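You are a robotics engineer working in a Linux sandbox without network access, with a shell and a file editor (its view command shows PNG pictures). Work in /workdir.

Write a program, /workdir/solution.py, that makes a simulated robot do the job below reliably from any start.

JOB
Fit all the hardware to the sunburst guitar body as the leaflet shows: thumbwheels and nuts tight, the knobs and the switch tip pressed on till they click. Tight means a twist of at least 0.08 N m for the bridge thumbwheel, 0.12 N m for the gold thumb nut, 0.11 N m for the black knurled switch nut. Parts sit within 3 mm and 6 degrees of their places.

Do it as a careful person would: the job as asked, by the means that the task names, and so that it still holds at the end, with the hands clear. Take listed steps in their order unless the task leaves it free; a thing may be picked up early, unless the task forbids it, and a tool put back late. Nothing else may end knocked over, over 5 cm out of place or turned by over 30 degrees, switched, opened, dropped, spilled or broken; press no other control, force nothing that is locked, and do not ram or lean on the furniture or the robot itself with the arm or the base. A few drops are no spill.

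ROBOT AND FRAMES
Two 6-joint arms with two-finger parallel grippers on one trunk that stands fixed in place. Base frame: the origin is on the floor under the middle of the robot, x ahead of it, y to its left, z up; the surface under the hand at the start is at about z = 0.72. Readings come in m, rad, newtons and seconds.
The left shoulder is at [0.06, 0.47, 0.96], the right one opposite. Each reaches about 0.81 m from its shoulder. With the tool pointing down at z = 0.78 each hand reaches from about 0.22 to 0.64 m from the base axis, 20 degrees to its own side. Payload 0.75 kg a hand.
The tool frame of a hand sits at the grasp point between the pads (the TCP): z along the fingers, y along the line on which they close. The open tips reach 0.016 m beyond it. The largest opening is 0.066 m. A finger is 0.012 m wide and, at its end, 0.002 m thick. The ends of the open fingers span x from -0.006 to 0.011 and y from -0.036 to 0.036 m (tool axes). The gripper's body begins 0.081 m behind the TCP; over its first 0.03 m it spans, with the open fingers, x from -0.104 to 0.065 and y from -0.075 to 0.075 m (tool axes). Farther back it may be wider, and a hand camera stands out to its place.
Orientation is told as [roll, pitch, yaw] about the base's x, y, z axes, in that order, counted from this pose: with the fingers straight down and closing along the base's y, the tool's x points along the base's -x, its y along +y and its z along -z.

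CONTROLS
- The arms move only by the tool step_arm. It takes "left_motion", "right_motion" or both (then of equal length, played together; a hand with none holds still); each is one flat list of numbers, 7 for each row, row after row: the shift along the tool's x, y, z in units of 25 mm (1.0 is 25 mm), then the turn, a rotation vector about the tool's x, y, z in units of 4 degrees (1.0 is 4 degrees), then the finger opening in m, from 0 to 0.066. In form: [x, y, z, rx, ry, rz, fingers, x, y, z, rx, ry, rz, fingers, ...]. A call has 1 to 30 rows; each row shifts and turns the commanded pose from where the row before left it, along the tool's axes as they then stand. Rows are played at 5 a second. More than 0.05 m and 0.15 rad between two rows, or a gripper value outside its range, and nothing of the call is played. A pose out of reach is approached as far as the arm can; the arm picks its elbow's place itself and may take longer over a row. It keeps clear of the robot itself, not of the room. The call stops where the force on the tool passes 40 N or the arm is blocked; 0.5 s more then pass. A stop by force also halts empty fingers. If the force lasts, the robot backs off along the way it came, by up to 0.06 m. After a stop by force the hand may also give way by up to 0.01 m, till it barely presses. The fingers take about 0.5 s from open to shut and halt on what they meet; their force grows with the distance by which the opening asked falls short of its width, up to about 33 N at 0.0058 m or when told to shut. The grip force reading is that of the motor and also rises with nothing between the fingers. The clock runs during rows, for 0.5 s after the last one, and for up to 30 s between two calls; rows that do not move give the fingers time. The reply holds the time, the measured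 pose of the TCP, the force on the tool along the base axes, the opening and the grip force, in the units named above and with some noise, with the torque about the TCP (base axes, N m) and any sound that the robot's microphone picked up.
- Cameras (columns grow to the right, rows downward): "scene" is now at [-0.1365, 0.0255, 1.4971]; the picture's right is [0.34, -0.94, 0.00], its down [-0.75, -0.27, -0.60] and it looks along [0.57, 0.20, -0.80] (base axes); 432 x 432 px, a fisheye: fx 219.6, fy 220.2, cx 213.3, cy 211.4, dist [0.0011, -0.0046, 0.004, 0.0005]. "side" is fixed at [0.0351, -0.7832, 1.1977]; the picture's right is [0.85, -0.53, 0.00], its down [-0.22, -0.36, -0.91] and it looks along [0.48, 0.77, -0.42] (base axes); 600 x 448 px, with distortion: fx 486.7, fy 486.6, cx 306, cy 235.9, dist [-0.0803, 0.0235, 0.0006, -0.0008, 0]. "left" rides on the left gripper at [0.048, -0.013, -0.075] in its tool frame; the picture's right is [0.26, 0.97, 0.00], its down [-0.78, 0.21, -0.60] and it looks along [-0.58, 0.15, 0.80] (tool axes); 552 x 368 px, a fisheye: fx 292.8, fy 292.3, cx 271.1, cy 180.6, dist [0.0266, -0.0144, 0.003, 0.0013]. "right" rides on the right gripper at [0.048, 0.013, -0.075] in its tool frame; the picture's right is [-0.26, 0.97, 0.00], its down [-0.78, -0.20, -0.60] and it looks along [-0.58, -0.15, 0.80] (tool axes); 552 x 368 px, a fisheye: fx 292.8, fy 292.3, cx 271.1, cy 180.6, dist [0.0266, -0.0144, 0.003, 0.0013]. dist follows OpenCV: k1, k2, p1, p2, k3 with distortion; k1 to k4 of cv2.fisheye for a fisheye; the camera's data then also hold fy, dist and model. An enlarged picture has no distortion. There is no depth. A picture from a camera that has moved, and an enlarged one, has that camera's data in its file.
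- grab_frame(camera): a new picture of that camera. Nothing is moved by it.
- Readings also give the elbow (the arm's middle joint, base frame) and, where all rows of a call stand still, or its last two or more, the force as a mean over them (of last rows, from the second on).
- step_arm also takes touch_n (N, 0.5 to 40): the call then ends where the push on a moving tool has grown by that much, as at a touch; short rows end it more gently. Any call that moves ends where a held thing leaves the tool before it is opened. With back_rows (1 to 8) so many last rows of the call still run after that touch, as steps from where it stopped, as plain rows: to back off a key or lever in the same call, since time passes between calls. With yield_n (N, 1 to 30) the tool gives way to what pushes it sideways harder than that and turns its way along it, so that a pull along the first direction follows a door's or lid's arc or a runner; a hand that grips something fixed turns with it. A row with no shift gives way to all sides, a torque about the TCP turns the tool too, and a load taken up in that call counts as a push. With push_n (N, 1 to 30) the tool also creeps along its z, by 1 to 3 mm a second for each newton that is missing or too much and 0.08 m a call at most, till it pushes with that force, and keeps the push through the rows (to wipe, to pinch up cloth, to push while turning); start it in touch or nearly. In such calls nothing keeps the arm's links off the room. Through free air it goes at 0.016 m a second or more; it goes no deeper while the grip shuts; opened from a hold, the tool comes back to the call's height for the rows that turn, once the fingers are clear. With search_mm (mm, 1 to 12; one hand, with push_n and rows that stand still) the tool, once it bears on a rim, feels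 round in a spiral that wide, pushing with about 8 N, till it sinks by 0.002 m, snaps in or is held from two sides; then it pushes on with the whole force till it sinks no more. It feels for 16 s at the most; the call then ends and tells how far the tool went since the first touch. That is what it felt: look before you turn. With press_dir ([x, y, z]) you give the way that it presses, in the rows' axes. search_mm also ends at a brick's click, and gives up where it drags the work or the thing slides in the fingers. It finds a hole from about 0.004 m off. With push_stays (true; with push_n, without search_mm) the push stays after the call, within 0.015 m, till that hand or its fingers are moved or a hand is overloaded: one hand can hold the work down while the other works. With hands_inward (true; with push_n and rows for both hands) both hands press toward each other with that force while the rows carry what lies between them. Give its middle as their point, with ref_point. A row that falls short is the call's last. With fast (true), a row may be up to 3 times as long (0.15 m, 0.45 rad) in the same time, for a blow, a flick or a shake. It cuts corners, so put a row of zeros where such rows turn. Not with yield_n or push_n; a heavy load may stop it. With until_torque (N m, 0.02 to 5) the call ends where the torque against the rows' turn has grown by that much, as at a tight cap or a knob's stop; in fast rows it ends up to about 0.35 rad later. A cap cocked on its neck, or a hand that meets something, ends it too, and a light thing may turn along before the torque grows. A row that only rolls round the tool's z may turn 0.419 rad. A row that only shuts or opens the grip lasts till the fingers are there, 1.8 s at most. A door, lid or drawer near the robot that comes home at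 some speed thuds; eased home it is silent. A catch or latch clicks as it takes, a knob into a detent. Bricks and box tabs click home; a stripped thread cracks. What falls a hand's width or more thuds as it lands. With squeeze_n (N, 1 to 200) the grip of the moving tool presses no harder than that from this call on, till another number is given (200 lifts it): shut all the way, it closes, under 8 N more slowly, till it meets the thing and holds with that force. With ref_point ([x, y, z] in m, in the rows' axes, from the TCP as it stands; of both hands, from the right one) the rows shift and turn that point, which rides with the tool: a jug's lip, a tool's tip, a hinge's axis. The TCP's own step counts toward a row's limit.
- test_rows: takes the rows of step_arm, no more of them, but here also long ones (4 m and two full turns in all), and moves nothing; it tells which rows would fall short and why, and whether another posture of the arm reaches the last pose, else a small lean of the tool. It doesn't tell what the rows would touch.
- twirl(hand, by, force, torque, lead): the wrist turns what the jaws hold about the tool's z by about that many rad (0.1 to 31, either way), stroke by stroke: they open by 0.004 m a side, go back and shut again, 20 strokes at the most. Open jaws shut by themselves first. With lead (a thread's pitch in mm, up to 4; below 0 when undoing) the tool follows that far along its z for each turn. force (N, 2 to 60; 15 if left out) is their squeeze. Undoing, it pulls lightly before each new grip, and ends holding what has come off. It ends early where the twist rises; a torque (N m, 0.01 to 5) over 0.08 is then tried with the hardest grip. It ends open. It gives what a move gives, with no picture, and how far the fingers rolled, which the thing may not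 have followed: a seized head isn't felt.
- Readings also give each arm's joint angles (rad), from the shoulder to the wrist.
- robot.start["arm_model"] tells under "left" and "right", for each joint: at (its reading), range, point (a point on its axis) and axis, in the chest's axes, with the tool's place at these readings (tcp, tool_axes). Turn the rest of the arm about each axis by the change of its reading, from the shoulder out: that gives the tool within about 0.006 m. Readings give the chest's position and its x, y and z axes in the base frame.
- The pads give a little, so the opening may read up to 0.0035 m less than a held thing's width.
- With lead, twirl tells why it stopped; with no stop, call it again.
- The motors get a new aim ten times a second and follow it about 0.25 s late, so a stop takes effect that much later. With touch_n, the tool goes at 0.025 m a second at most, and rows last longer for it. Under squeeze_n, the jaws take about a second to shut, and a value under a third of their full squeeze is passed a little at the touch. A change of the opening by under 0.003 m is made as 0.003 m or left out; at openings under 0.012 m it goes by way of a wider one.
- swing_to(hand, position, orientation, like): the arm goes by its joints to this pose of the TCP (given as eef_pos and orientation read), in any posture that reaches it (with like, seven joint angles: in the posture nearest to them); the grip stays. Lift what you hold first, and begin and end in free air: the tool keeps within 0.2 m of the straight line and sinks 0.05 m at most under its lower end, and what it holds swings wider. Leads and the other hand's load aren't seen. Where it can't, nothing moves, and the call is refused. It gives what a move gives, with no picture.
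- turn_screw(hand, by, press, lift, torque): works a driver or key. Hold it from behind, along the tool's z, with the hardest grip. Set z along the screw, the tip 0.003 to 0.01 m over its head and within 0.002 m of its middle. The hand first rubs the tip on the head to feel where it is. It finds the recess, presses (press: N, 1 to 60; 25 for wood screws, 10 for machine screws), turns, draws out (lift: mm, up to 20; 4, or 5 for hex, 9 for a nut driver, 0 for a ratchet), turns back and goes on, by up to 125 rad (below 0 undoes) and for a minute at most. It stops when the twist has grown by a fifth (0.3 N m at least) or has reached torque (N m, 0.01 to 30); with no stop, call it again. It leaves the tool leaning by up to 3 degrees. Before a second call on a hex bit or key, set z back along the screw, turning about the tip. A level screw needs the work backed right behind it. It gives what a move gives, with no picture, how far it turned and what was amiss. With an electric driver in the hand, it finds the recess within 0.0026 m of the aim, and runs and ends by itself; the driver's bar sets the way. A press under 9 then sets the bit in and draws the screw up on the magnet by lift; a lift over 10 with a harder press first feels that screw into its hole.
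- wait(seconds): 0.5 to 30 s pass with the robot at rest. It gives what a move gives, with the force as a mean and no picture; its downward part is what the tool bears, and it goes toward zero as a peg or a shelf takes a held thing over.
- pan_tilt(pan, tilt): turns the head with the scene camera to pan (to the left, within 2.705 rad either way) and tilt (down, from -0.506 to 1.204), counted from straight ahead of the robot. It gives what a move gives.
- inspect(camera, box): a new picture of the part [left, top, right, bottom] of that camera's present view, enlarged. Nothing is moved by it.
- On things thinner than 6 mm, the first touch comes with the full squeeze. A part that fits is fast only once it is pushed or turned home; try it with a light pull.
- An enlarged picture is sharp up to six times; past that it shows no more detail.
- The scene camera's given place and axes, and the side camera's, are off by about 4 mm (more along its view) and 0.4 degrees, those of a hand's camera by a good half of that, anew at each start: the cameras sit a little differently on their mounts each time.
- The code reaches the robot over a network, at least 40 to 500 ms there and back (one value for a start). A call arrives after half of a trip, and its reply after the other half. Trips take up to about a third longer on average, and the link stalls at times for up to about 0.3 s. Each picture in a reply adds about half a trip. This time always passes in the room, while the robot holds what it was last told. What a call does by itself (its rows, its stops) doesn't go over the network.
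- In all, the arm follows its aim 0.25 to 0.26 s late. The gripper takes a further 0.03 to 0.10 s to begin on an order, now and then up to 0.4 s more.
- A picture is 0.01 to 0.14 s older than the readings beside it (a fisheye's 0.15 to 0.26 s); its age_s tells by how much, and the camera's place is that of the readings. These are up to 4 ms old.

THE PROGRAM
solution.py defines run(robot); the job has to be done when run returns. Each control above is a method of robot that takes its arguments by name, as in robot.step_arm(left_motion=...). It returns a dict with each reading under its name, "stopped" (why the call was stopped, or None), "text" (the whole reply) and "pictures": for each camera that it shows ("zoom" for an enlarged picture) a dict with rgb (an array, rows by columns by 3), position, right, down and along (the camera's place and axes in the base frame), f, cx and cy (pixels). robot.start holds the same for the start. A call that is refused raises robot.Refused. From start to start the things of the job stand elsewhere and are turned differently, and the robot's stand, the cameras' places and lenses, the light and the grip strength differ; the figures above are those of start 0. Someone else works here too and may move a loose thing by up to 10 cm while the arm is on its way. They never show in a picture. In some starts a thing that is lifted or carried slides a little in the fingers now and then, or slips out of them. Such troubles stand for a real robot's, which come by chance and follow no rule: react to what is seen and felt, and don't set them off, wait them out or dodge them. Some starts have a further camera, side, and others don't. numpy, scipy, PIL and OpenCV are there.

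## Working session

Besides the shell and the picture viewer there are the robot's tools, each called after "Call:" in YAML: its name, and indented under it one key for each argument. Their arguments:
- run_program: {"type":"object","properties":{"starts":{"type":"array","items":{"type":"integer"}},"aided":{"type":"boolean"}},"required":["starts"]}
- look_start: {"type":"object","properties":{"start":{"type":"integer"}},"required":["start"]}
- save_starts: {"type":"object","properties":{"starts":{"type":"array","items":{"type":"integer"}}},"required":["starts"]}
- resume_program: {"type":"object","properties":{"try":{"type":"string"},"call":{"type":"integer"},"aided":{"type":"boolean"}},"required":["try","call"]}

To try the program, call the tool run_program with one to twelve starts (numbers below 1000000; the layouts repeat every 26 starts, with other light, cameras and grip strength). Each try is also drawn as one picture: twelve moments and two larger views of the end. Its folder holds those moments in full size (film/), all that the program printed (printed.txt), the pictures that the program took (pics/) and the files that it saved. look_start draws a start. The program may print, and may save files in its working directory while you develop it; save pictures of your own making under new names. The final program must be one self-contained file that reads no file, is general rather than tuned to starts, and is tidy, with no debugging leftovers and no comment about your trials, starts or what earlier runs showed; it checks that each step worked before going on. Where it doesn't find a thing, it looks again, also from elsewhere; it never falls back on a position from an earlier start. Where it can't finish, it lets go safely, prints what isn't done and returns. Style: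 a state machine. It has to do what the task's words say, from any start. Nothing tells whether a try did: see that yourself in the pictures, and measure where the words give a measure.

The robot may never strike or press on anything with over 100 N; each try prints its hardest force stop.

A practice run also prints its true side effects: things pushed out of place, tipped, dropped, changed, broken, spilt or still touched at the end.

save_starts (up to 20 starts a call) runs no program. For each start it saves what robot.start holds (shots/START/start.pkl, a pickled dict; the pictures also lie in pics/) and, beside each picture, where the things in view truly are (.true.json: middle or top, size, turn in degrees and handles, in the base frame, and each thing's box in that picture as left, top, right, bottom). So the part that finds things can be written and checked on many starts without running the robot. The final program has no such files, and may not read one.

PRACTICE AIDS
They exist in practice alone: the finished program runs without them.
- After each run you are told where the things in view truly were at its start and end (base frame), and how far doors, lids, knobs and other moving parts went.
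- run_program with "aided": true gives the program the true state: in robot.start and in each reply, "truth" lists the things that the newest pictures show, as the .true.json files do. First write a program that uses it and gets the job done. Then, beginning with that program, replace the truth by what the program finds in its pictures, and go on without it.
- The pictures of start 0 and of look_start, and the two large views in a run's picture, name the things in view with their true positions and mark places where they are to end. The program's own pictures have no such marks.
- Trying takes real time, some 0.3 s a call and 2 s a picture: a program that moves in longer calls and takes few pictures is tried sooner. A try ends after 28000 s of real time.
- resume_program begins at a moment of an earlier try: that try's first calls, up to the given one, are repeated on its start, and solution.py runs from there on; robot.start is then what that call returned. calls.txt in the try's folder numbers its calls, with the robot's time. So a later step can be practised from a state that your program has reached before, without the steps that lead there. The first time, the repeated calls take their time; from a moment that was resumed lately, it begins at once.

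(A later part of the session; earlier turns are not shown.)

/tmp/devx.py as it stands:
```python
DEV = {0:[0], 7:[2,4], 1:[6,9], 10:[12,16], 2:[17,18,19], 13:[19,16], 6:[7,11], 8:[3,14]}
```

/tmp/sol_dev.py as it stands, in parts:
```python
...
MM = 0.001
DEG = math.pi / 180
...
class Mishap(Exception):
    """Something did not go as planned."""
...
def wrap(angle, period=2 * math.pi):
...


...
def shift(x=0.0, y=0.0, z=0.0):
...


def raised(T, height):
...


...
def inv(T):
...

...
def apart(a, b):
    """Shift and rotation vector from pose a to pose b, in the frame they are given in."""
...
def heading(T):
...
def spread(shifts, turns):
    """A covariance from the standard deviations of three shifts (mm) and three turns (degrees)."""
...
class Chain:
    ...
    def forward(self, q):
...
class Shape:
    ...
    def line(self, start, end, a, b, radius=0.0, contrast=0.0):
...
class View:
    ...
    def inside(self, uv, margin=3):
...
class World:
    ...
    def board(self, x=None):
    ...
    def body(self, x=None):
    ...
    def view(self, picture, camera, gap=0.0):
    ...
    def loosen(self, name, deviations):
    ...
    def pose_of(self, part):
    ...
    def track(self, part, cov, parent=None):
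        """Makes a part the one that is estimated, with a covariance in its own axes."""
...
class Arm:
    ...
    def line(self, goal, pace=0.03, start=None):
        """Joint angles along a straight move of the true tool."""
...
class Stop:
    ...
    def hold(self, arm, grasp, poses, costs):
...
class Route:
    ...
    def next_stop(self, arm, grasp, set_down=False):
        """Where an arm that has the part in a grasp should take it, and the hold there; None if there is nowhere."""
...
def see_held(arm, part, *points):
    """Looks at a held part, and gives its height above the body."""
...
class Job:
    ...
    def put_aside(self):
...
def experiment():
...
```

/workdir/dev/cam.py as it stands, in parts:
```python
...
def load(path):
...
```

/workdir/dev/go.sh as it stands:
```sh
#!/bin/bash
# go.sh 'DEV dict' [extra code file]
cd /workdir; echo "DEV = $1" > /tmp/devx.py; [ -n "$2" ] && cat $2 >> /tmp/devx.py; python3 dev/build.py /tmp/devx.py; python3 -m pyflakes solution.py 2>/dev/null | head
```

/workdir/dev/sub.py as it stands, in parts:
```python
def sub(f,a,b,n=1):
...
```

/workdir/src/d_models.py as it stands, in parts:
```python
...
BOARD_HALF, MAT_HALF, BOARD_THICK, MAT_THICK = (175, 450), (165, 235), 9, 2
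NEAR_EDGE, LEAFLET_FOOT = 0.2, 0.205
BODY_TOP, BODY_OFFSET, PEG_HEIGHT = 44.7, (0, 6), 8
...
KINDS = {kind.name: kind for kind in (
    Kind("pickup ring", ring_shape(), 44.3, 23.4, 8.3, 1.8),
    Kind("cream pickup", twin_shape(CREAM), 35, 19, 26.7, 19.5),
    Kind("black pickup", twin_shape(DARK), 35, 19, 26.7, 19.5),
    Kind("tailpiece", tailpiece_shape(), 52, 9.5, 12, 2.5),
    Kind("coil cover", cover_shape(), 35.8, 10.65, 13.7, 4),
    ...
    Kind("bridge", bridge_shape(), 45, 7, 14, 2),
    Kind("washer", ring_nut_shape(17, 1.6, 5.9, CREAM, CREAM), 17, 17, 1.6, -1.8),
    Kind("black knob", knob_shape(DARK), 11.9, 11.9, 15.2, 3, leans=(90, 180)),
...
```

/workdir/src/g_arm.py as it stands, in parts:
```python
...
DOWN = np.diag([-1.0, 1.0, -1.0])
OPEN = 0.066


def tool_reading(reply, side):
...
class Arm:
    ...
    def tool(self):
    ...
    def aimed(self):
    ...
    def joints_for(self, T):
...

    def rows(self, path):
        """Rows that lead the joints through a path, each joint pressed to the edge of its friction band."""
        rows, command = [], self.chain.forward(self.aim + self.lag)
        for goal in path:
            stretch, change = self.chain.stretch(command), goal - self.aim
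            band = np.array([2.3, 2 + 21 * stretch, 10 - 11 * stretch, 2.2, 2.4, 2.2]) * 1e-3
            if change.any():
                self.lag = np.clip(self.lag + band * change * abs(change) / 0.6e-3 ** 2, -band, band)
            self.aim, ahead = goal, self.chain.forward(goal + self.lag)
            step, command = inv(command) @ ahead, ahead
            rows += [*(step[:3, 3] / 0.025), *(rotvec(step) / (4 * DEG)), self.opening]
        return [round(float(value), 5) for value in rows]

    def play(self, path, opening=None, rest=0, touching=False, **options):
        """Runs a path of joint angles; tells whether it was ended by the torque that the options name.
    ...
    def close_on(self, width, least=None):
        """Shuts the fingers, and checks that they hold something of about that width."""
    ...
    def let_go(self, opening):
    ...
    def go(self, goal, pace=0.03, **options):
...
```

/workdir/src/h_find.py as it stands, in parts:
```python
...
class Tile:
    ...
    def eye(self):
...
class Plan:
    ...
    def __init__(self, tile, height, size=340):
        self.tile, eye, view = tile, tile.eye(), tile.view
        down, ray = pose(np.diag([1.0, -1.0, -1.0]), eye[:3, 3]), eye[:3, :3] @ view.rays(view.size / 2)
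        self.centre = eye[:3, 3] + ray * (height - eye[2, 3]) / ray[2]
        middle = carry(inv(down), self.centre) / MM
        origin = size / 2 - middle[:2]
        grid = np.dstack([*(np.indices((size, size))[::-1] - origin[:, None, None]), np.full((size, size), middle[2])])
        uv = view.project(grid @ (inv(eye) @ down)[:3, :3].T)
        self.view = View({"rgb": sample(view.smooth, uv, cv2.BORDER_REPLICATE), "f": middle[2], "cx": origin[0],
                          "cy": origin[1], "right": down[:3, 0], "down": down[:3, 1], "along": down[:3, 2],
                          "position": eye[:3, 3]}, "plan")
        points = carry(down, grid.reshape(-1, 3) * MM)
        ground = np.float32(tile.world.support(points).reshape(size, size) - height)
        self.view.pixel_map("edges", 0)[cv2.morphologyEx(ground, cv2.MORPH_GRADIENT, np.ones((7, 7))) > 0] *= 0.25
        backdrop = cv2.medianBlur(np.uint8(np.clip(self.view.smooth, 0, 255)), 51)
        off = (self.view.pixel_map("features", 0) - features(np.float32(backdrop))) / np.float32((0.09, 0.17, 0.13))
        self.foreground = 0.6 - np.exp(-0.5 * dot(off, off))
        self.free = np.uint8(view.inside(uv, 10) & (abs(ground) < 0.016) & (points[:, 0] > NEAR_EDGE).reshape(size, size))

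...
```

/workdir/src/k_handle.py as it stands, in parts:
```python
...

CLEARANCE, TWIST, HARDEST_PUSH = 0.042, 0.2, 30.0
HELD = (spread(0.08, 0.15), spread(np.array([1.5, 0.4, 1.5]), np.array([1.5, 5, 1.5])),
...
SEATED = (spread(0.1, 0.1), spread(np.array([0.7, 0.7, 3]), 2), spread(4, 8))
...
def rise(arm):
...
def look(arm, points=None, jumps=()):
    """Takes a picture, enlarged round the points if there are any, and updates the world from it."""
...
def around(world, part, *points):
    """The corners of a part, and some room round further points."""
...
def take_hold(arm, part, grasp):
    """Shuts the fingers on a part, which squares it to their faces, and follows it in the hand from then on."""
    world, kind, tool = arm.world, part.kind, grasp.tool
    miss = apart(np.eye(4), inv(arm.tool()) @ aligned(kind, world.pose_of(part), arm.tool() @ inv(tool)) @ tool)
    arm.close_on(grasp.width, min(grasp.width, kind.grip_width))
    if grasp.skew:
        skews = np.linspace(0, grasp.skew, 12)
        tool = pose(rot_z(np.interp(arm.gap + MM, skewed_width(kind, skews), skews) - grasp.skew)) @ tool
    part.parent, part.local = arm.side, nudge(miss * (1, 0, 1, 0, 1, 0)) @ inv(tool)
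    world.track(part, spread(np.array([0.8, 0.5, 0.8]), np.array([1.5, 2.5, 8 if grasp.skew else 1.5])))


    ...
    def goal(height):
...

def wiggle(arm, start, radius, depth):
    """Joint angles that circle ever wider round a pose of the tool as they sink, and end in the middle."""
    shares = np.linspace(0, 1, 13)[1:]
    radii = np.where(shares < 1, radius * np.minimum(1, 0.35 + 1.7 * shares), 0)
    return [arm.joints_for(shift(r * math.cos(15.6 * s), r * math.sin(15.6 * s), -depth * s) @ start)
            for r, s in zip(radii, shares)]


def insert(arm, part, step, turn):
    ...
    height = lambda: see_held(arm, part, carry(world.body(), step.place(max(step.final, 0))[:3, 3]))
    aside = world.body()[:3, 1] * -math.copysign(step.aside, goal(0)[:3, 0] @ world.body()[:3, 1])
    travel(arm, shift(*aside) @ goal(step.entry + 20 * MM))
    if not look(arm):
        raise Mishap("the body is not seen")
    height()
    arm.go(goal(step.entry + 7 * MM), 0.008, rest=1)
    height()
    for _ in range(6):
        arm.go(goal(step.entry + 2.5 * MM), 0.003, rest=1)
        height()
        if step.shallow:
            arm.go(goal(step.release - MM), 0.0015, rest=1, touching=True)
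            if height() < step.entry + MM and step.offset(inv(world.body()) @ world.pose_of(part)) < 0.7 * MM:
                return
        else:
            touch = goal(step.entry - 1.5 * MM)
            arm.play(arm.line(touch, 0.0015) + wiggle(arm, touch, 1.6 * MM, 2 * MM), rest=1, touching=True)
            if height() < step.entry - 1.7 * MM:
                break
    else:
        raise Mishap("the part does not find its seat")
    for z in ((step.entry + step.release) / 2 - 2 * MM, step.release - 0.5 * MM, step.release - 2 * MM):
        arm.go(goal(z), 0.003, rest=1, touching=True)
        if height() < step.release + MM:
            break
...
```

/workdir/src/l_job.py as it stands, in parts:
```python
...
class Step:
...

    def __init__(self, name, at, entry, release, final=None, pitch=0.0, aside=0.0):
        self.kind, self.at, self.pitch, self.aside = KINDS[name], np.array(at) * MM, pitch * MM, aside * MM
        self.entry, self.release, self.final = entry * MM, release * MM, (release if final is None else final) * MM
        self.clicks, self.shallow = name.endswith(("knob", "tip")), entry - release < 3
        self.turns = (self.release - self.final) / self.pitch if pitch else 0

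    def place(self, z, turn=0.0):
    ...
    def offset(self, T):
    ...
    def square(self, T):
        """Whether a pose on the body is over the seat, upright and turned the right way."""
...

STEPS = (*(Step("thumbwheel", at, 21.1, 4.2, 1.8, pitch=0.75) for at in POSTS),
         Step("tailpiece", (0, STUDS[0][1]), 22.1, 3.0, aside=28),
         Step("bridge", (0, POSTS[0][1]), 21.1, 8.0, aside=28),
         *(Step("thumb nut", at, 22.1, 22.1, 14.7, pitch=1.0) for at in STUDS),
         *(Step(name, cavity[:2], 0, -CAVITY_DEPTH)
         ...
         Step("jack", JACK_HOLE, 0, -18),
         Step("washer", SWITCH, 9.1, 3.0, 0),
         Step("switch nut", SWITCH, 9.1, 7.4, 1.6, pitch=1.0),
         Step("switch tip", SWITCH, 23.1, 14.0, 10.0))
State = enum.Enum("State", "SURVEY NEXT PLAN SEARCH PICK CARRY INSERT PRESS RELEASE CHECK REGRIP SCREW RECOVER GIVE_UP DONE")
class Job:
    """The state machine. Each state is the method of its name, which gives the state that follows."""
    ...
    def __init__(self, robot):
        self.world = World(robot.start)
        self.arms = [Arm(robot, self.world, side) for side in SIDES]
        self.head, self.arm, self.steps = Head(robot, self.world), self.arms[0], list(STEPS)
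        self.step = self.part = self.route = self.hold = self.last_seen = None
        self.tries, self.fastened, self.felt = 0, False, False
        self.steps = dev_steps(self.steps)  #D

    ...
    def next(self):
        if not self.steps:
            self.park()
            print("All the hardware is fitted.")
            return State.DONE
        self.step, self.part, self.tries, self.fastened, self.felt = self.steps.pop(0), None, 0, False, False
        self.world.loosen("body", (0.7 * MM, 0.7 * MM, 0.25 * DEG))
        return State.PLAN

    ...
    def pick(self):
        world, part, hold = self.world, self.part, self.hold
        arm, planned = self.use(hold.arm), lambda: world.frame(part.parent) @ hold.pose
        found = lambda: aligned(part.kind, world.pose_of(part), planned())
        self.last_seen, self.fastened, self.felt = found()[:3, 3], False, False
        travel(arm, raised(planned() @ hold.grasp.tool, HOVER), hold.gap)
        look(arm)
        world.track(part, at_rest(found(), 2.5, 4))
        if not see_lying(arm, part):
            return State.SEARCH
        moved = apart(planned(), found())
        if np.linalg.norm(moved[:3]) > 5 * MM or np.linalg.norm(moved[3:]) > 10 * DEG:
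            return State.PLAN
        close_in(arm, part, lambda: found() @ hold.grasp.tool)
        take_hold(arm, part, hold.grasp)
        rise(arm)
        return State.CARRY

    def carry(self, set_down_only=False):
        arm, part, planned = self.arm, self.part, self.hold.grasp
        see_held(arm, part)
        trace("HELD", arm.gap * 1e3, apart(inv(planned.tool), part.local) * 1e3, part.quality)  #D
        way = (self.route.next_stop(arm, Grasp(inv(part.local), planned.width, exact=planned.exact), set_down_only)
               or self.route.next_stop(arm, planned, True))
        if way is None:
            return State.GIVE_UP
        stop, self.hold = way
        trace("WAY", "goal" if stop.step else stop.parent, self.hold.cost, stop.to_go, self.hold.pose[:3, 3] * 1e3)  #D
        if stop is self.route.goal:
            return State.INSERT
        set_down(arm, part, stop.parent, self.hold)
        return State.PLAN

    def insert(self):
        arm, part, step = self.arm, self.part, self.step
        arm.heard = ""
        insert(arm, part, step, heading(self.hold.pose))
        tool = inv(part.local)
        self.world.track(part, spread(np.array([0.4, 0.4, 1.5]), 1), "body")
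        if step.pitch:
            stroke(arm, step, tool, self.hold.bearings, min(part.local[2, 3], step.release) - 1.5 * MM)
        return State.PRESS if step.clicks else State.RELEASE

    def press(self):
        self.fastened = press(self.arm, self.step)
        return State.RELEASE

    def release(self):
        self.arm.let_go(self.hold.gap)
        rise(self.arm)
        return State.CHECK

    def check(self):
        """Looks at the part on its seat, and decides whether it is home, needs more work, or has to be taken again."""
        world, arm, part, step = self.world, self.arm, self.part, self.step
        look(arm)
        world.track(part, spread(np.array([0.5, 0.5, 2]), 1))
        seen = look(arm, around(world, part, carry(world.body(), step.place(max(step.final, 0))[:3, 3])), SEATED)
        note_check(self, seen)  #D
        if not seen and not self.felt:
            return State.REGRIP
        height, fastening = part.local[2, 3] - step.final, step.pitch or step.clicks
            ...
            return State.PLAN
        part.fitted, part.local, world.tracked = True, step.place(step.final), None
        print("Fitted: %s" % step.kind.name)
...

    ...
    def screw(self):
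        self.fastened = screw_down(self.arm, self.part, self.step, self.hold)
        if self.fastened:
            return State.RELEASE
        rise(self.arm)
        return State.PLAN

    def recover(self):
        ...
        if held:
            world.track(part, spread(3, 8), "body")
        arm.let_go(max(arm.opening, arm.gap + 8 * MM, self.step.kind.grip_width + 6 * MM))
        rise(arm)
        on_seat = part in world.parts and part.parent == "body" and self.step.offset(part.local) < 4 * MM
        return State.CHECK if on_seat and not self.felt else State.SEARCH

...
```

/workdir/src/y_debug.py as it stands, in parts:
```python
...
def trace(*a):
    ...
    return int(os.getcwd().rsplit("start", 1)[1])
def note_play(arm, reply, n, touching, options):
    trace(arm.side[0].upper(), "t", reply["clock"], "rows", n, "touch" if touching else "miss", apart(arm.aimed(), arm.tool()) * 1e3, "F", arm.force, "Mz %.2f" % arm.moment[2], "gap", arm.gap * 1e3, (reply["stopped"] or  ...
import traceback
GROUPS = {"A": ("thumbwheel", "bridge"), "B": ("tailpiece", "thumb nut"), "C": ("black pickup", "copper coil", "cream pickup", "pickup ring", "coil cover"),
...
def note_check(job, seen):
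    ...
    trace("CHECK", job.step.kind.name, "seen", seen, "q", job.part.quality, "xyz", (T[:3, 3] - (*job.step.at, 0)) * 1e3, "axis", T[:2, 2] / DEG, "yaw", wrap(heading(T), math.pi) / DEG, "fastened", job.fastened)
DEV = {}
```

```bash
cd /workdir; grep -i -A3 "nut" runs/018_start7/printed.txt | head -20; python3 dev/v.py 018_start7 80,81,86,92,93,94; python3 - <<'E'
import json,glob
for f in sorted(glob.glob('/workdir/shots/*/pics/*scene*.true.json'),key=lambda f:int(f.split('/')[3])):
    d=json.load(open(f)); d=d if isinstance(d,list) else d.get('things',d)
    print(f.split('/')[3],[(t['name'][:12],t.get('middle') or t.get('top'),t.get('size')) for t in d if 'washer' in t['name'] or (f.split('/')[3]=='0' and 'nut' in t['name'])])
E
```

```text
thumb nut: stopped in row 17 (left hand): the held thing left the tool; the commanded pose is now the measured one
thumb nut: stopped in row 9 (left hand): the force on the tool passed its limit at 46 N (the readings are from after the stop); the commanded pose is now the measured one
thumb nut: stopped in row 8 (left hand): the force on the tool passed its limit at 42 N (the readings are from after the stop); the commanded pose is now the measured one
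thumb nut: stopped in row 7 (left hand): the force on the tool passed its limit at 40 N (the readings are from after the stop); the commanded pose is now the measured one
thumb nut: stopped in row 7 (left hand): the force on the tool passed its limit at 46 N (the readings are from after the stop); the commanded pose is now the measured one
thumb nut: stopped in row 7 (left hand): the force on the tool passed its limit at 40 N (the readings are from after the stop); the commanded pose is now the measured one
thumb nut: stopped in row 6 (left hand): the force on the tool passed its limit at 46 N (the readings are from after the stop); the commanded pose is now the measured one
thumb nut: stopped in row 7 (left hand): the force on the tool passed its limit at 46 N (the readings are from after the stop); the commanded pose is now the measured one
thumb nut: stopped in row 9 (left hand): the force on the tool passed its limit at 40 N (the readings are from after the stop); the commanded pose is now the measured one
Not done: thumb nut
All the hardware is fitted.
0 [('cream switch', None, [0.034, 0.034, 0.002]), ('gold thumb n', None, [0.016, 0.016, 0.012]), ('gold thumb n', None, [0.016, 0.016, 0.012])]
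1 [('cream switch', None, [0.034, 0.034, 0.002])]
2 [('cream switch', None, [0.034, 0.034, 0.002])]
3 [('cream switch', None, [0.034, 0.034, 0.002])]
4 [('cream switch', None, [0.034, 0.034, 0.002])]
5 [('cream switch', None, [0.034, 0.034, 0.002])]
6 [('cream switch', None, [0.034, 0.034, 0.002])]
7 [('cream switch', None, [0.034, 0.034, 0.002])]
8 [('cream switch', None, [0.034, 0.034, 0.002])]
9 [('cream switch', None, [0.034, 0.034, 0.002])]
10 [('cream switch', None, [0.034, 0.034, 0.002])]
11 [('cream switch', None, [0.034, 0.034, 0.002])]
12 [('cream switch', None, [0.034, 0.034, 0.002])]
13 [('cream switch', None, [0.034, 0.034, 0.002])]
```

View /tmp/m1.png

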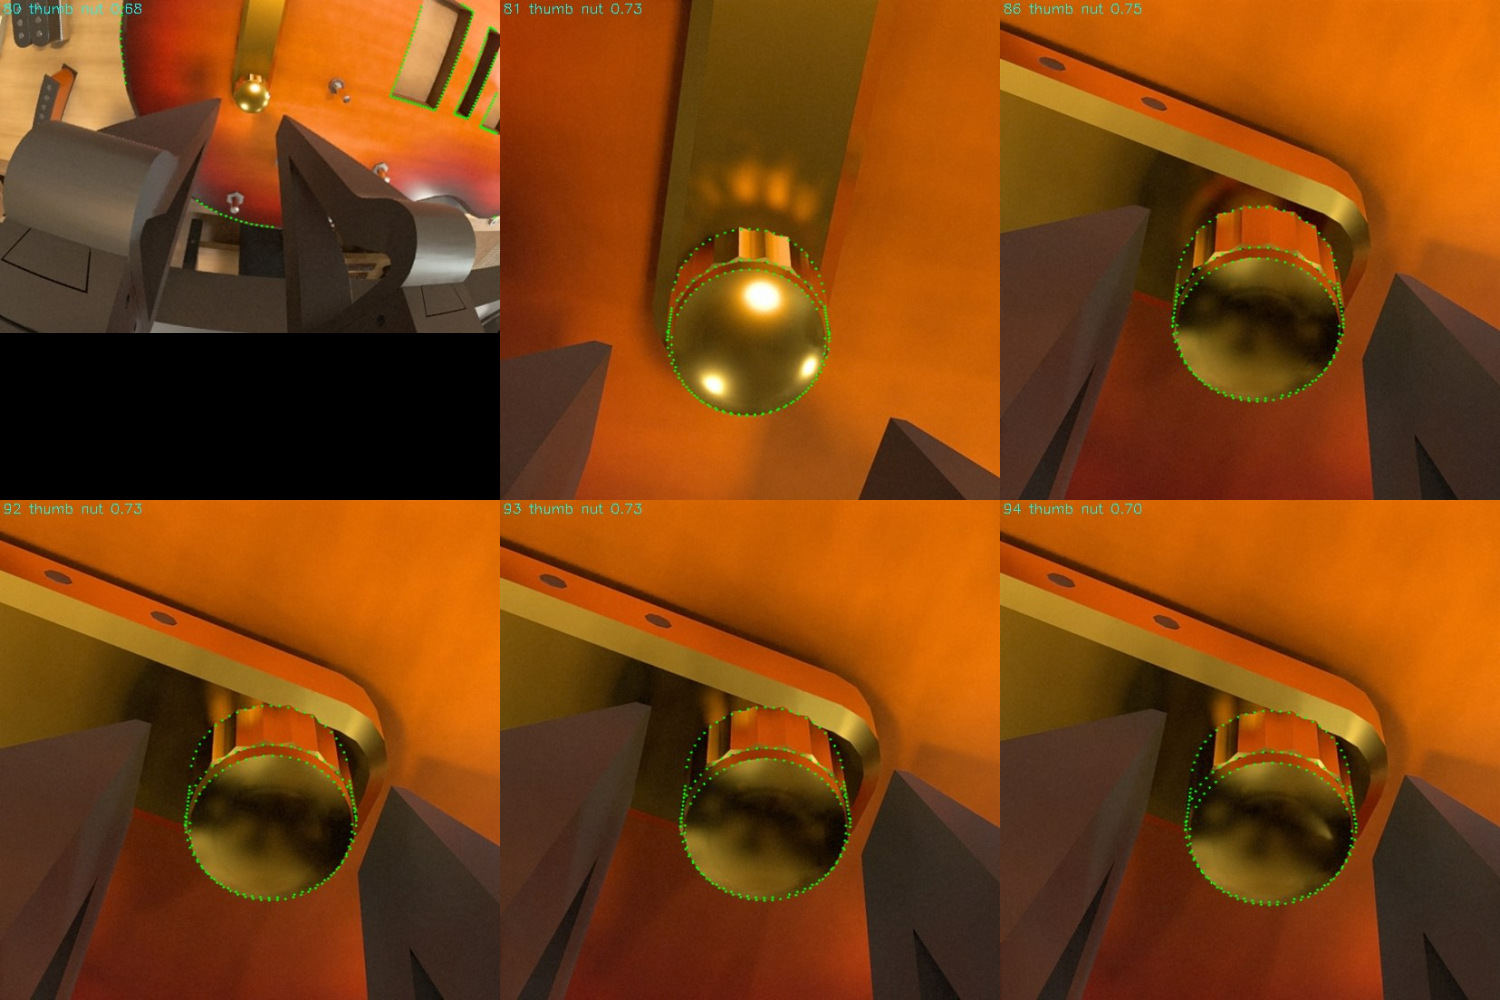

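```bash
cd /workdir; cp -r src /tmp/src_bak3; python3 - <<'E'
import json,glob
for f in sorted(glob.glob('/workdir/shots/*/pics/*scene*.true.json'),key=lambda f:int(f.split('/')[3])):
    d=json.load(open(f)); d=d if isinstance(d,list) else d.get('things',d)
    print(f.split('/')[3],[{k:v for k,v in t.items() if k not in('name','size','box')} for t in d if 'washer' in t['name']])
E
grep -n "yaw\|^right_grip_force\|grip" runs/018_start7/printed.txt | head -5; python3 - <<'E'
import pickle
s=pickle.load(open('/workdir/shots/0/start.pkl','rb')); print(list(s.keys())); print(s['text'][-600:] if 'text' in s else '')
E
```

```text
0 [{'centre': [0.385, -0.255, 0.738], 'yaw': -90.0, 'tilt': 0, 'foot_top_z': [0.737, 0.739]}]
1 [{'centre': [0.385, -0.205, 0.738], 'yaw': -90.0, 'tilt': 0, 'foot_top_z': [0.737, 0.739]}]
2 [{'centre': [0.335, -0.355, 0.738], 'yaw': -90.0, 'tilt': 0, 'foot_top_z': [0.737, 0.739]}]
3 [{'centre': [0.435, -0.155, 0.738], 'yaw': -90.0, 'tilt': 0, 'foot_top_z': [0.737, 0.739]}]
4 [{'centre': [0.485, -0.355, 0.738], 'yaw': -90.0, 'tilt': 0, 'foot_top_z': [0.737, 0.739]}]
5 [{'centre': [0.385, -0.255, 0.738], 'yaw': -90.0, 'tilt': 0, 'foot_top_z': [0.737, 0.739]}]
6 [{'centre': [0.435, -0.205, 0.738], 'yaw': -90.0, 'tilt': 0, 'foot_top_z': [0.737, 0.739]}]
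7 [{'centre': [0.335, -0.305, 0.738], 'yaw': -90.0, 'tilt': 0, 'foot_top_z': [0.737, 0.739]}]
8 [{'centre': [0.435, -0.305, 0.738], 'yaw': -90.0, 'tilt': 0, 'foot_top_z': [0.737, 0.739]}]
9 [{'centre': [0.485, -0.305, 0.738], 'yaw': -90.0, 'tilt': 0, 'foot_top_z': [0.737, 0.739]}]
10 [{'centre': [0.335, -0.205, 0.738], 'yaw': -90.0, 'tilt': 0, 'foot_top_z': [0.737, 0.739]}]
11 [{'centre': [0.485, -0.305, 0.738], 'yaw': -90.0, 'tilt': 0, 'foot_top_z': [0.737, 0.739]}]
12 [{'centre': [0.435, -0.305, 0.738], 'yaw': -90.0, 'tilt': 0, 'foot_top_z': [0.737, 0.739]}]
13 [{'centre': [0.385, -0.305, 0.738], 'yaw': -90.0, 'tilt': 0, 'foot_top_z': [0.737, 0.739]}]
['stopped', 'text', 'clock', 'left_eef_pos', 'left_orientation', 'left_contact_force', 'left_moment', 'left_finger_gap', 'left_grip_force', 'left_joint angles', 'left_elbow', 'right_eef_pos', 'right_orientation', 'right_contact_force', 'right_moment', 'right_finger_gap', 'right_grip_force', 'right_joint angles', 'right_elbow', 'chest position', 'chest axes', 'head pan, tilt', 'pictures', 'arm_model']
0.02, 0.0]
left_finger_gap: 0.066
left_grip_force: 0.0
left_joint angles: [1.044, 0.14, 0.0, 1.339, 0.0, 1.682, 1.038]
left_elbow: [0.111, 0.3829, 1.2489]
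right_eef_pos: [0.3055, -0.177, 1.0671]
right_orientation: [-0.011, 0.009, 0.004]
right_contact_force: [-0.1, 0.1, -0.1]
right_moment: [0.02, -0.01, 0.01]
right_finger_gap: 0.066
right_grip_force: 0.0
right_joint angles: [0.873, 0.087, 0.0, 1.44, 0.0, 1.628, 0.867]
right_elbow: [0.1153, -0.4039, 1.254]
chest position: [-0.0, -0.0001, 0.9599]
chest axes: [[1.0, -0.0002, 0.0], [0.0002, 1.0, 0.0], [0.0, 0.0, 1.0]]
head pan, tilt: [0.347, 0.925]
```

```bash
cd /workdir; cat > /tmp/e.py <<'E'
exec(open('/workdir/dev/sub.py').read())
K='src/k_handle.py'; L='src/l_job.py'
sub('src/g_arm.py','OPEN = 0.066\n','OPEN = 0.066\nJOINT_STIFFNESS = np.array([43, 265, 227, 10.4, 37, 10.4])\n')
sub('src/g_arm.py','''    def rows(self, path):''','''    def pushing(self, joints, force):
        """The aim at which fingertips that are held fast at some joint angles push straight down with a force."""
        height = lambda q: carry(self.chain.forward(q), np.array([3, 0, 14]) * MM)[2]
        levers = np.array([height(joints + step) - height(joints) for step in np.eye(6) * 1e-4]) / 1e-4
        return joints - force * levers / JOINT_STIFFNESS

    def rows(self, path):''')
sub(K,'CLEARANCE, TWIST, HARDEST_PUSH = 0.042, 0.2, 30.0','CLEARANCE, HARDEST_PUSH = 0.042, 30')
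sub(K,'''    miss = apart(np.eye(4), inv(arm.tool())''','''    if kind.height < 3 * MM:
        arm.go(raised(arm.aimed(), -2.5 * MM), 0.0015, rest=1, touching=True)
    miss = apart(np.eye(4), inv(arm.tool())''')
sub(K,'''def wiggle(arm, start, radius, depth):
    """Joint angles that circle ever wider round a pose of the tool as they sink, and end in the middle."""
    shares = np.linspace(0, 1, 13)[1:]
    radii = np.where(shares < 1, radius * np.minimum(1, 0.35 + 1.7 * shares), 0)
    return [arm.joints_for(shift(r * math.cos(15.6 * s), r * math.sin(15.6 * s), -depth * s) @ start)
            for r, s in zip(radii, shares)]
''','''def wiggle(arm, start, radius, depth):
    """Joint angles that circle ever wider round a pose of the tool, come back to the middle and sink."""
    shares = np.linspace(0, 1, 12)[1:]
    radii = radius * np.minimum(1, 0.35 + 1.7 * shares)
    circle = [shift(r * math.cos(14.3 * s), r * math.sin(14.3 * s), -MM * s) for r, s in zip(radii, shares)]
    return [arm.joints_for(T @ start) for T in circle + [shift(z=-z) for z in np.linspace(MM, depth, 3)]]
''')
sub(K,'''    for _ in range(6):
        arm.go(goal(step.entry + 2.5''','''    for attempt in range(6):
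        arm.go(goal(step.entry + 2.5''')
sub(K,'''world.pose_of(part)) < 0.7 * MM:''','''world.pose_of(part)) < (0.8 + 0.1 * attempt) * MM:''')
sub(K,'wiggle(arm, touch, 1.6 * MM, 2 * MM)','wiggle(arm, touch, 1.6 * MM, (3 + 0.6 * attempt) * MM)')
s=open('/workdir/'+K).read(); a=s.index('def press(')
s=s[:a]+'''def press(arm):
    """Pushes the gripped part down ever harder until it clicks, then eases off; tells whether it did click."""
    clicked, start = lambda: "snap" in arm.heard or "click" in arm.heard, arm.joints
    for force in range(3, HARDEST_PUSH + 1, 3):
        if not clicked():
            arm.play([arm.pushing(start, force - 1.5), arm.pushing(start, force)], rest=1, touching=True)
    arm.play(np.linspace(arm.aim, arm.joints, 6)[1:], touching=True)
    return clicked()


def arc(arm, step, tool, bearings, heights, pace=8 * DEG):
    """Joint angles that take a grasp round a seat's axis, between two bearings and two heights."""
    rows = max(1, math.ceil(abs(bearings[1] - bearings[0]) / pace))
    return [arm.joints_for(arm.world.body() @ step.place(z, bearing) @ tool)
            for bearing, z in np.linspace(*np.array([bearings, heights]).T, rows + 1)[1:]]


def stroke(arm, step, tool, bearings, z):
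    """Turns the gripped part from one bearing toward the other; gives the angle turned and whether it went stiff."""
    lead = step.pitch * (bearings[1] - bearings[0]) / (2 * math.pi)
    stiff = arm.play(arc(arm, step, tool, bearings, (z, max(z + lead, step.final - MM))), touching=True, until_torque=step.twist)
    T, middle = inv(arm.world.body()) @ arm.tool() @ inv(tool), sum(bearings) / 2
    return bearings[0] - middle - wrap(heading(T) - middle), stiff or step.offset(T) > 3 * MM


def see_seated(arm, part, step, jumps):
    """Looks at the body, then closely at a part on its seat; tells whether the part is seen."""
    world = arm.world
    look(arm)
    world.track(part, spread(np.array([0.3, 0.3, 1.5]), 0.7))
    return look(arm, around(world, part, carry(world.body(), step.place(max(step.final, 0))[:3, 3])), jumps)


def screw_down(arm, part, step, hold):
    """Turns a gripped nut, stroke by stroke, until it stays stiff or comes down no farther; tells whether it is home."""
    world, tool, (first, last) = arm.world, hold.grasp.tool, hold.bearings
    upright = tool[2, 2] < -0.98
    z = mark = part.local[2, 3]
    stops = idle = unseen = 0
    while True:
        span = min(first - last, (48 if stops else 150 if z < step.final + 1.2 * MM else 360) * DEG)
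        turned, stiff = stroke(arm, step, tool, (first, first - span), z - (0.3 if idle < 4 else 2) * MM)
        stops = (stops + 1 if turned < 35 * DEG else 1) if stiff else 0
        idle, unseen = idle + turned + 0.2, unseen + turned
        z = max(z - step.pitch * turned / (2 * math.pi), step.final)
        arm.let_go(hold.gap)
        back = arc(arm, step, tool, (first - turned, first), (z + 0.3 * MM,) * 2, (18 if upright else 8) * DEG)
        arm.play(back, rest=1, fast=bool(upright))
        if stiff or unseen > 2.4:
            part.local, unseen = step.place(z), 0
            world.loosen("body", (0.3 * MM, 0.3 * MM, 0.1 * DEG))
            see_seated(arm, part, step, SEATED[:1])
            z = part.local[2, 3]
            mark, idle = (z, 0) if z < mark - 0.4 * MM else (mark, idle)
        trace("STROKE turned", turned / DEG, "stiff", stiff, "z %.2f" % (z / MM), (part.local[:2, 3] - step.at) * 1e3, "idle", idle, "q", part.quality)  #D
        if stops >= 3 or idle > 14:
            return z < step.final + 2.2 * MM
        arm.go(world.body() @ step.place(z, first) @ tool, 0.003)
        arm.close_on(hold.grasp.width)
'''
open('/workdir/'+K,'w').write(s)
sub('src/d_models.py','17, 17, 1.6, -1.8)','17, 17, 1.6, 0.3)')
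sub(L,'''final=None, pitch=0.0, aside=0.0):
        self.kind, self.at, self.pitch, self.aside = KINDS[name], np.array(at) * MM, pitch * MM, aside * MM
''','''final=None, pitch=0.0, twist=0.0, aside=0.0):
        self.kind, self.at, self.aside = KINDS[name], np.array(at) * MM, aside * MM
        self.pitch, self.twist = pitch * MM, twist
''')
sub(L,'1.8, pitch=0.75)','1.8, pitch=0.75, twist=0.11)')
sub(L,'14.7, pitch=1.0)','15.0, pitch=1.0, twist=0.13)')
sub(L,'1.6, pitch=1.0)','1.6, pitch=1.0, twist=0.12)')
sub(L,'SWITCH, 9.1, 3.0, 0)','SWITCH, 9.1, 4.5, 0)')
sub(L,'self.tries, self.fastened, self.felt = 0, False, False\n','self.tries, self.doubts, self.fastened, self.felt = 0, 0, False, False\n')
sub(L,'self.last_seen, self.fastened, self.felt = found()[:3, 3], False, False','self.last_seen, self.doubts, self.fastened, self.felt = found()[:3, 3], 0, False, False')
sub(L,'self.step, self.part, self.tries, self.fastened, self.felt = self.steps.pop(0), None, 0, False, False','self.step, self.part, self.tries = self.steps.pop(0), None, 0')
sub(L,'or self.route.next_stop(arm, planned, True))','or self.route.next_stop(arm, planned))')
sub(L,'def carry(self, set_down_only=False):','def carry(self):')
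sub(L,'exact=planned.exact), set_down_only)','exact=planned.exact))')
sub(L,'press(self.arm, self.step)','press(self.arm)')
s=open('/workdir/'+L).read(); a=s.index('        look(arm)\n        world.track(part, spread(np.array([0.5, 0.5, 2]), 1))'); b=s.index('        part.fitted, part.local')
s=s[:a]+'''        seen = see_seated(arm, part, step, SEATED)
        note_check(self, seen)  #D
        if not seen and not self.felt and not self.fastened:
            return State.REGRIP if self.doubts < 2 else State.SEARCH
        z, fastening = part.local[2, 3], step.pitch or step.clicks
        fast = self.fastened or step.pitch and z < step.release - 1.5 * MM and step.offset(part.local) < 4 * MM
        if not fast and (not step.square(part.local) or z > step.entry + 1.5 * MM):
            return State.PLAN
        if fastening and not self.fastened:
            return State.REGRIP
        if not fastening and z > step.final + 2.5 * MM:
            return State.PLAN
'''+s[b:]
open('/workdir/'+L,'w').write(s)
sub(L,'''        arm.heard = ""
        arm.close_on(hold.grasp.width)
        self.felt = True
        return State.RELEASE if self.fastened else State.SCREW if step.pitch else State.PRESS if step.clicks else State.RELEASE
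''','''        arm.heard, self.doubts = "", self.doubts + 1
        arm.close_on(hold.grasp.width)
        self.doubts, self.felt = 0, True
        return State.SCREW if step.pitch else State.PRESS if step.clicks else State.RELEASE
''')
sub(L,'''        if self.fastened:
            return State.RELEASE
        rise(self.arm)
        return State.PLAN
''','''        rise(self.arm)
        return State.CHECK if self.fastened or self.part.local[2, 3] < self.step.release - 1.5 * MM else State.PLAN
''')
sub(L,'''            world.track(part, spread(3, 8), "body")
        arm.let_go''','''            world.track(part, spread(3, 8), "body")
            part.local[2, 3], self.doubts = self.step.release, 2
        arm.let_go''')
sub(L,'''        on_seat = part in''','''        self.felt = False
        on_seat = part in''')
sub(L,'return State.CHECK if on_seat and not self.felt else State.SEARCH','return State.CHECK if on_seat else State.SEARCH')
sub('src/h_find.py','''        self.free = np.uint8(view.inside(uv, 10) & (abs(ground) < 0.016) & (points[:, 0] > NEAR_EDGE).reshape(size, size))''',
'''        on_table = (points[:, 0] > NEAR_EDGE) & (abs(carry(inv(tile.world.board()), points)[:, 0]) < TABLE_HALF)
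        self.free = np.uint8(view.inside(uv, 10) & (abs(ground) < 0.016) & on_table.reshape(size, size))''')
sub('src/d_models.py','NEAR_EDGE, LEAFLET_FOOT = 0.2, 0.205','NEAR_EDGE, TABLE_HALF, LEAFLET_FOOT = 0.2, 0.225, 0.205')
sub('src/y_debug.py','DEV = {}','''DEV = {}
CAP = 1e9
class TimeUp(BaseException): pass
def run(robot):
    try: Job(robot).run()
    except TimeUp: print("time up")''')
sub('src/y_debug.py','def note_play(arm, reply, n, touching, options):\n','def note_play(arm, reply, n, touching, options):\n    if time.time() - _t0 > CAP: raise TimeUp()\n')
sub('src/y_debug.py','"gap", arm.gap * 1e3, (reply','"gap", arm.gap * 1e3, "grip", reply[arm.side + "_grip_force"], (reply')
E
python3 /tmp/e.py; cat dev/plan.py | head -50
```

```text
exec(open('/workdir/dev/lib.py').read())
import json,time
from multiprocessing import Pool
SEL=pickle.load(open('/tmp/sel.pkl','rb'))
class FakeRobot:
    start=START
def one(run):
    job=Job.__new__(Job); w=World(START); n=tags(run)['tile'][-1][0]; x=load_view(run,n+1)[1].x
    for name in ('board','body'): w.x[w.at[name]]=x[w.at[name]]
    arms=[Arm(FakeRobot,w,s) for s in SIDES]; w.parts=[Part(KINDS[k],'board',T,None) for k,T in SEL[run]]; out=[]; t0=time.time()
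    for step in STEPS:
        parts=w.loose(step.kind)
        if not parts: out.append(step.kind.name+':missing'); continue
        part=parts[0]; txt=step.kind.name[:7]+':'
        for k in range(5):
            r=Route(w,arms,part,step); h=r.first_hold()
            if not h: txt+='NONE'; break
            txt+='%s%d%s(%.0f)'%(h.arm.side[0].upper(),math.acos(-h.grasp.tool[2,2])/DEG+.5,'' if h.grasp.exact else 's' if h.grasp.skew else 'i',r.cost)
            way=r.next_stop(h.arm,h.grasp)
            if not way: txt+='NOWAY'; break
            stop,h2=way
            if stop.step:
                if step.pitch: txt+='/%d'%((h2.bearings[0]-h2.bearings[1])/DEG+.5)
                break
            txt+='>' if stop.parent=='body' else '>b'; part.parent,part.local=stop.parent,h2.pose
        else: txt+='LOOP'
        out.append(txt); part.fitted,part.parent,part.local=True,'body',step.place(step.final)
    print(run,np.round(w.body()[:2,3],3),'%.0fs'%(time.time()-t0),' '.join(out),flush=True)
if __name__=='__main__':
    np.set_printoptions(precision=3)
    Pool(2).map(one,[r for r in SEL if len(sys.argv)<2 or r.split('start')[1] in sys.argv[1:]],1)
```

```bash
cd /workdir; cat > dev/hooks.py <<'E'
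_carry = Job.carry
def _dev_carry(self):
    arm, name, n = self.arm, self.part.kind.name, experiment()
    if name in FLAT.get(n, []):
        FLAT[n].remove(name); see_held(arm, self.part); trace("DEV put aside"); self.put_aside(); return State.PLAN
    todo = DROP.get(n, {})
    if name in todo:
        share = todo.pop(name); world = self.world; here = arm.aimed()
        goal = here.copy(); goal[:2, 3] += share * (world.body()[:2, 3] - (0.06, 0) - here[:2, 3]); goal[2, 3] = world.body()[2, 3] + 0.06
        up = here.copy(); up[2, 3] = goal[2, 3]
        arm.play(arm.line(up) + arm.line(goal, start=up)); load = arm.load
        arm.let_go(arm.gap + 6 * MM); arm.play([], 0.0, rest=2, touching=True); arm.load = load
        trace("DEV dropped at", (inv(world.board()) @ world.pose_of(self.part))[:3, 3] * 1e3); raise Mishap("dev drop")
    return _carry(self)
Job.carry = _dev_carry
E
(echo 'CAP=3000
FLAT={39:["washer"]}
DROP={27:{"copper coil":0.2,"coil cover":0.8,"cream pickup":0.1},36:{"amber knob":0.2,"black knob":0.8,"jack":0.1}}'; cat dev/hooks.py) > /tmp/x.py
dev/go.sh '{28:"E",29:"E",32:"E",39:[17,19,12,13],35:[19,14,15,16],33:"B",30:[2,5,4],38:[1,0,3],61:[1,0,3],56:"C",27:[7,11,8],36:[12,14,16]}' /tmp/x.py; cp dev/sel.pkl /tmp/sel.pkl; timeout 300 python3 dev/plan.py 2 3 | cut -c1-700; sed -i 's/|MISHAP/|MISHAP|DEV/' dev/lg.sh; cat dev/lg.sh
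```

```text
2515 lines
017_start3 [0.52 0.13] 7s thumbwh:R15(6)>L8(2)/282 thumbwh:R8(5)>L8(2)/282 tailpie:R15(5)>L8(1) bridge:R15(5)>L8(1) thumb n:R8(7)>L8(3)/282 thumb n:R8(7)>L8(3)/282 black p:L0(0) copper coil:missing cream p:L8(2) pickup :L0(1) pickup :L15(1) coil co:L8(1) amber k:R8(4)>L8(0) amber k:R8(4)>L8(0) black k:R8(4)>L8(0) black k:R8(4)>L8(0) jack:R8(4)>L8(1) washer:R8(10)>L34(7) switch :R8(20)>L40(17)/66 switch :R55(14)
017_start2 [ 0.42  -0.077] 12s thumbwh:R8(3)/162 thumbwh:R22(7)/102 tailpie:R0(4)>L8(1) bridge:R15(3) thumb n:R0(6)>L0(3)/282 thumb n:R0(7)>L0(4)/282 black p:L20(4) copper :L0(3)>R0(0) cream p:L10(5)>R0(0) pickup :L15(4) pickup :L15(5)>R0(0) coil co:L8(4)>R0(0) amber k:R20(2) amber k:R8(1) black k:R0(0) black k:R8(1) jack:R22(3) washer:R0(0) switch :R0(3)/282 switch :R55(11)>bR0(0)
#!/bin/bash
# lg.sh run [pattern]
grep -a "${2:-^STATE\|^STATUS\|^PLAN\|^WAY\|^STROKE\|^CHECK\|^MISHAP\|^HELD\|^LYING\|^STOCK\|^BODY\|heard}" /workdir/runs/$1/log.txt | sed 's/  */ /g' | cut -c1-${W:-170}
```

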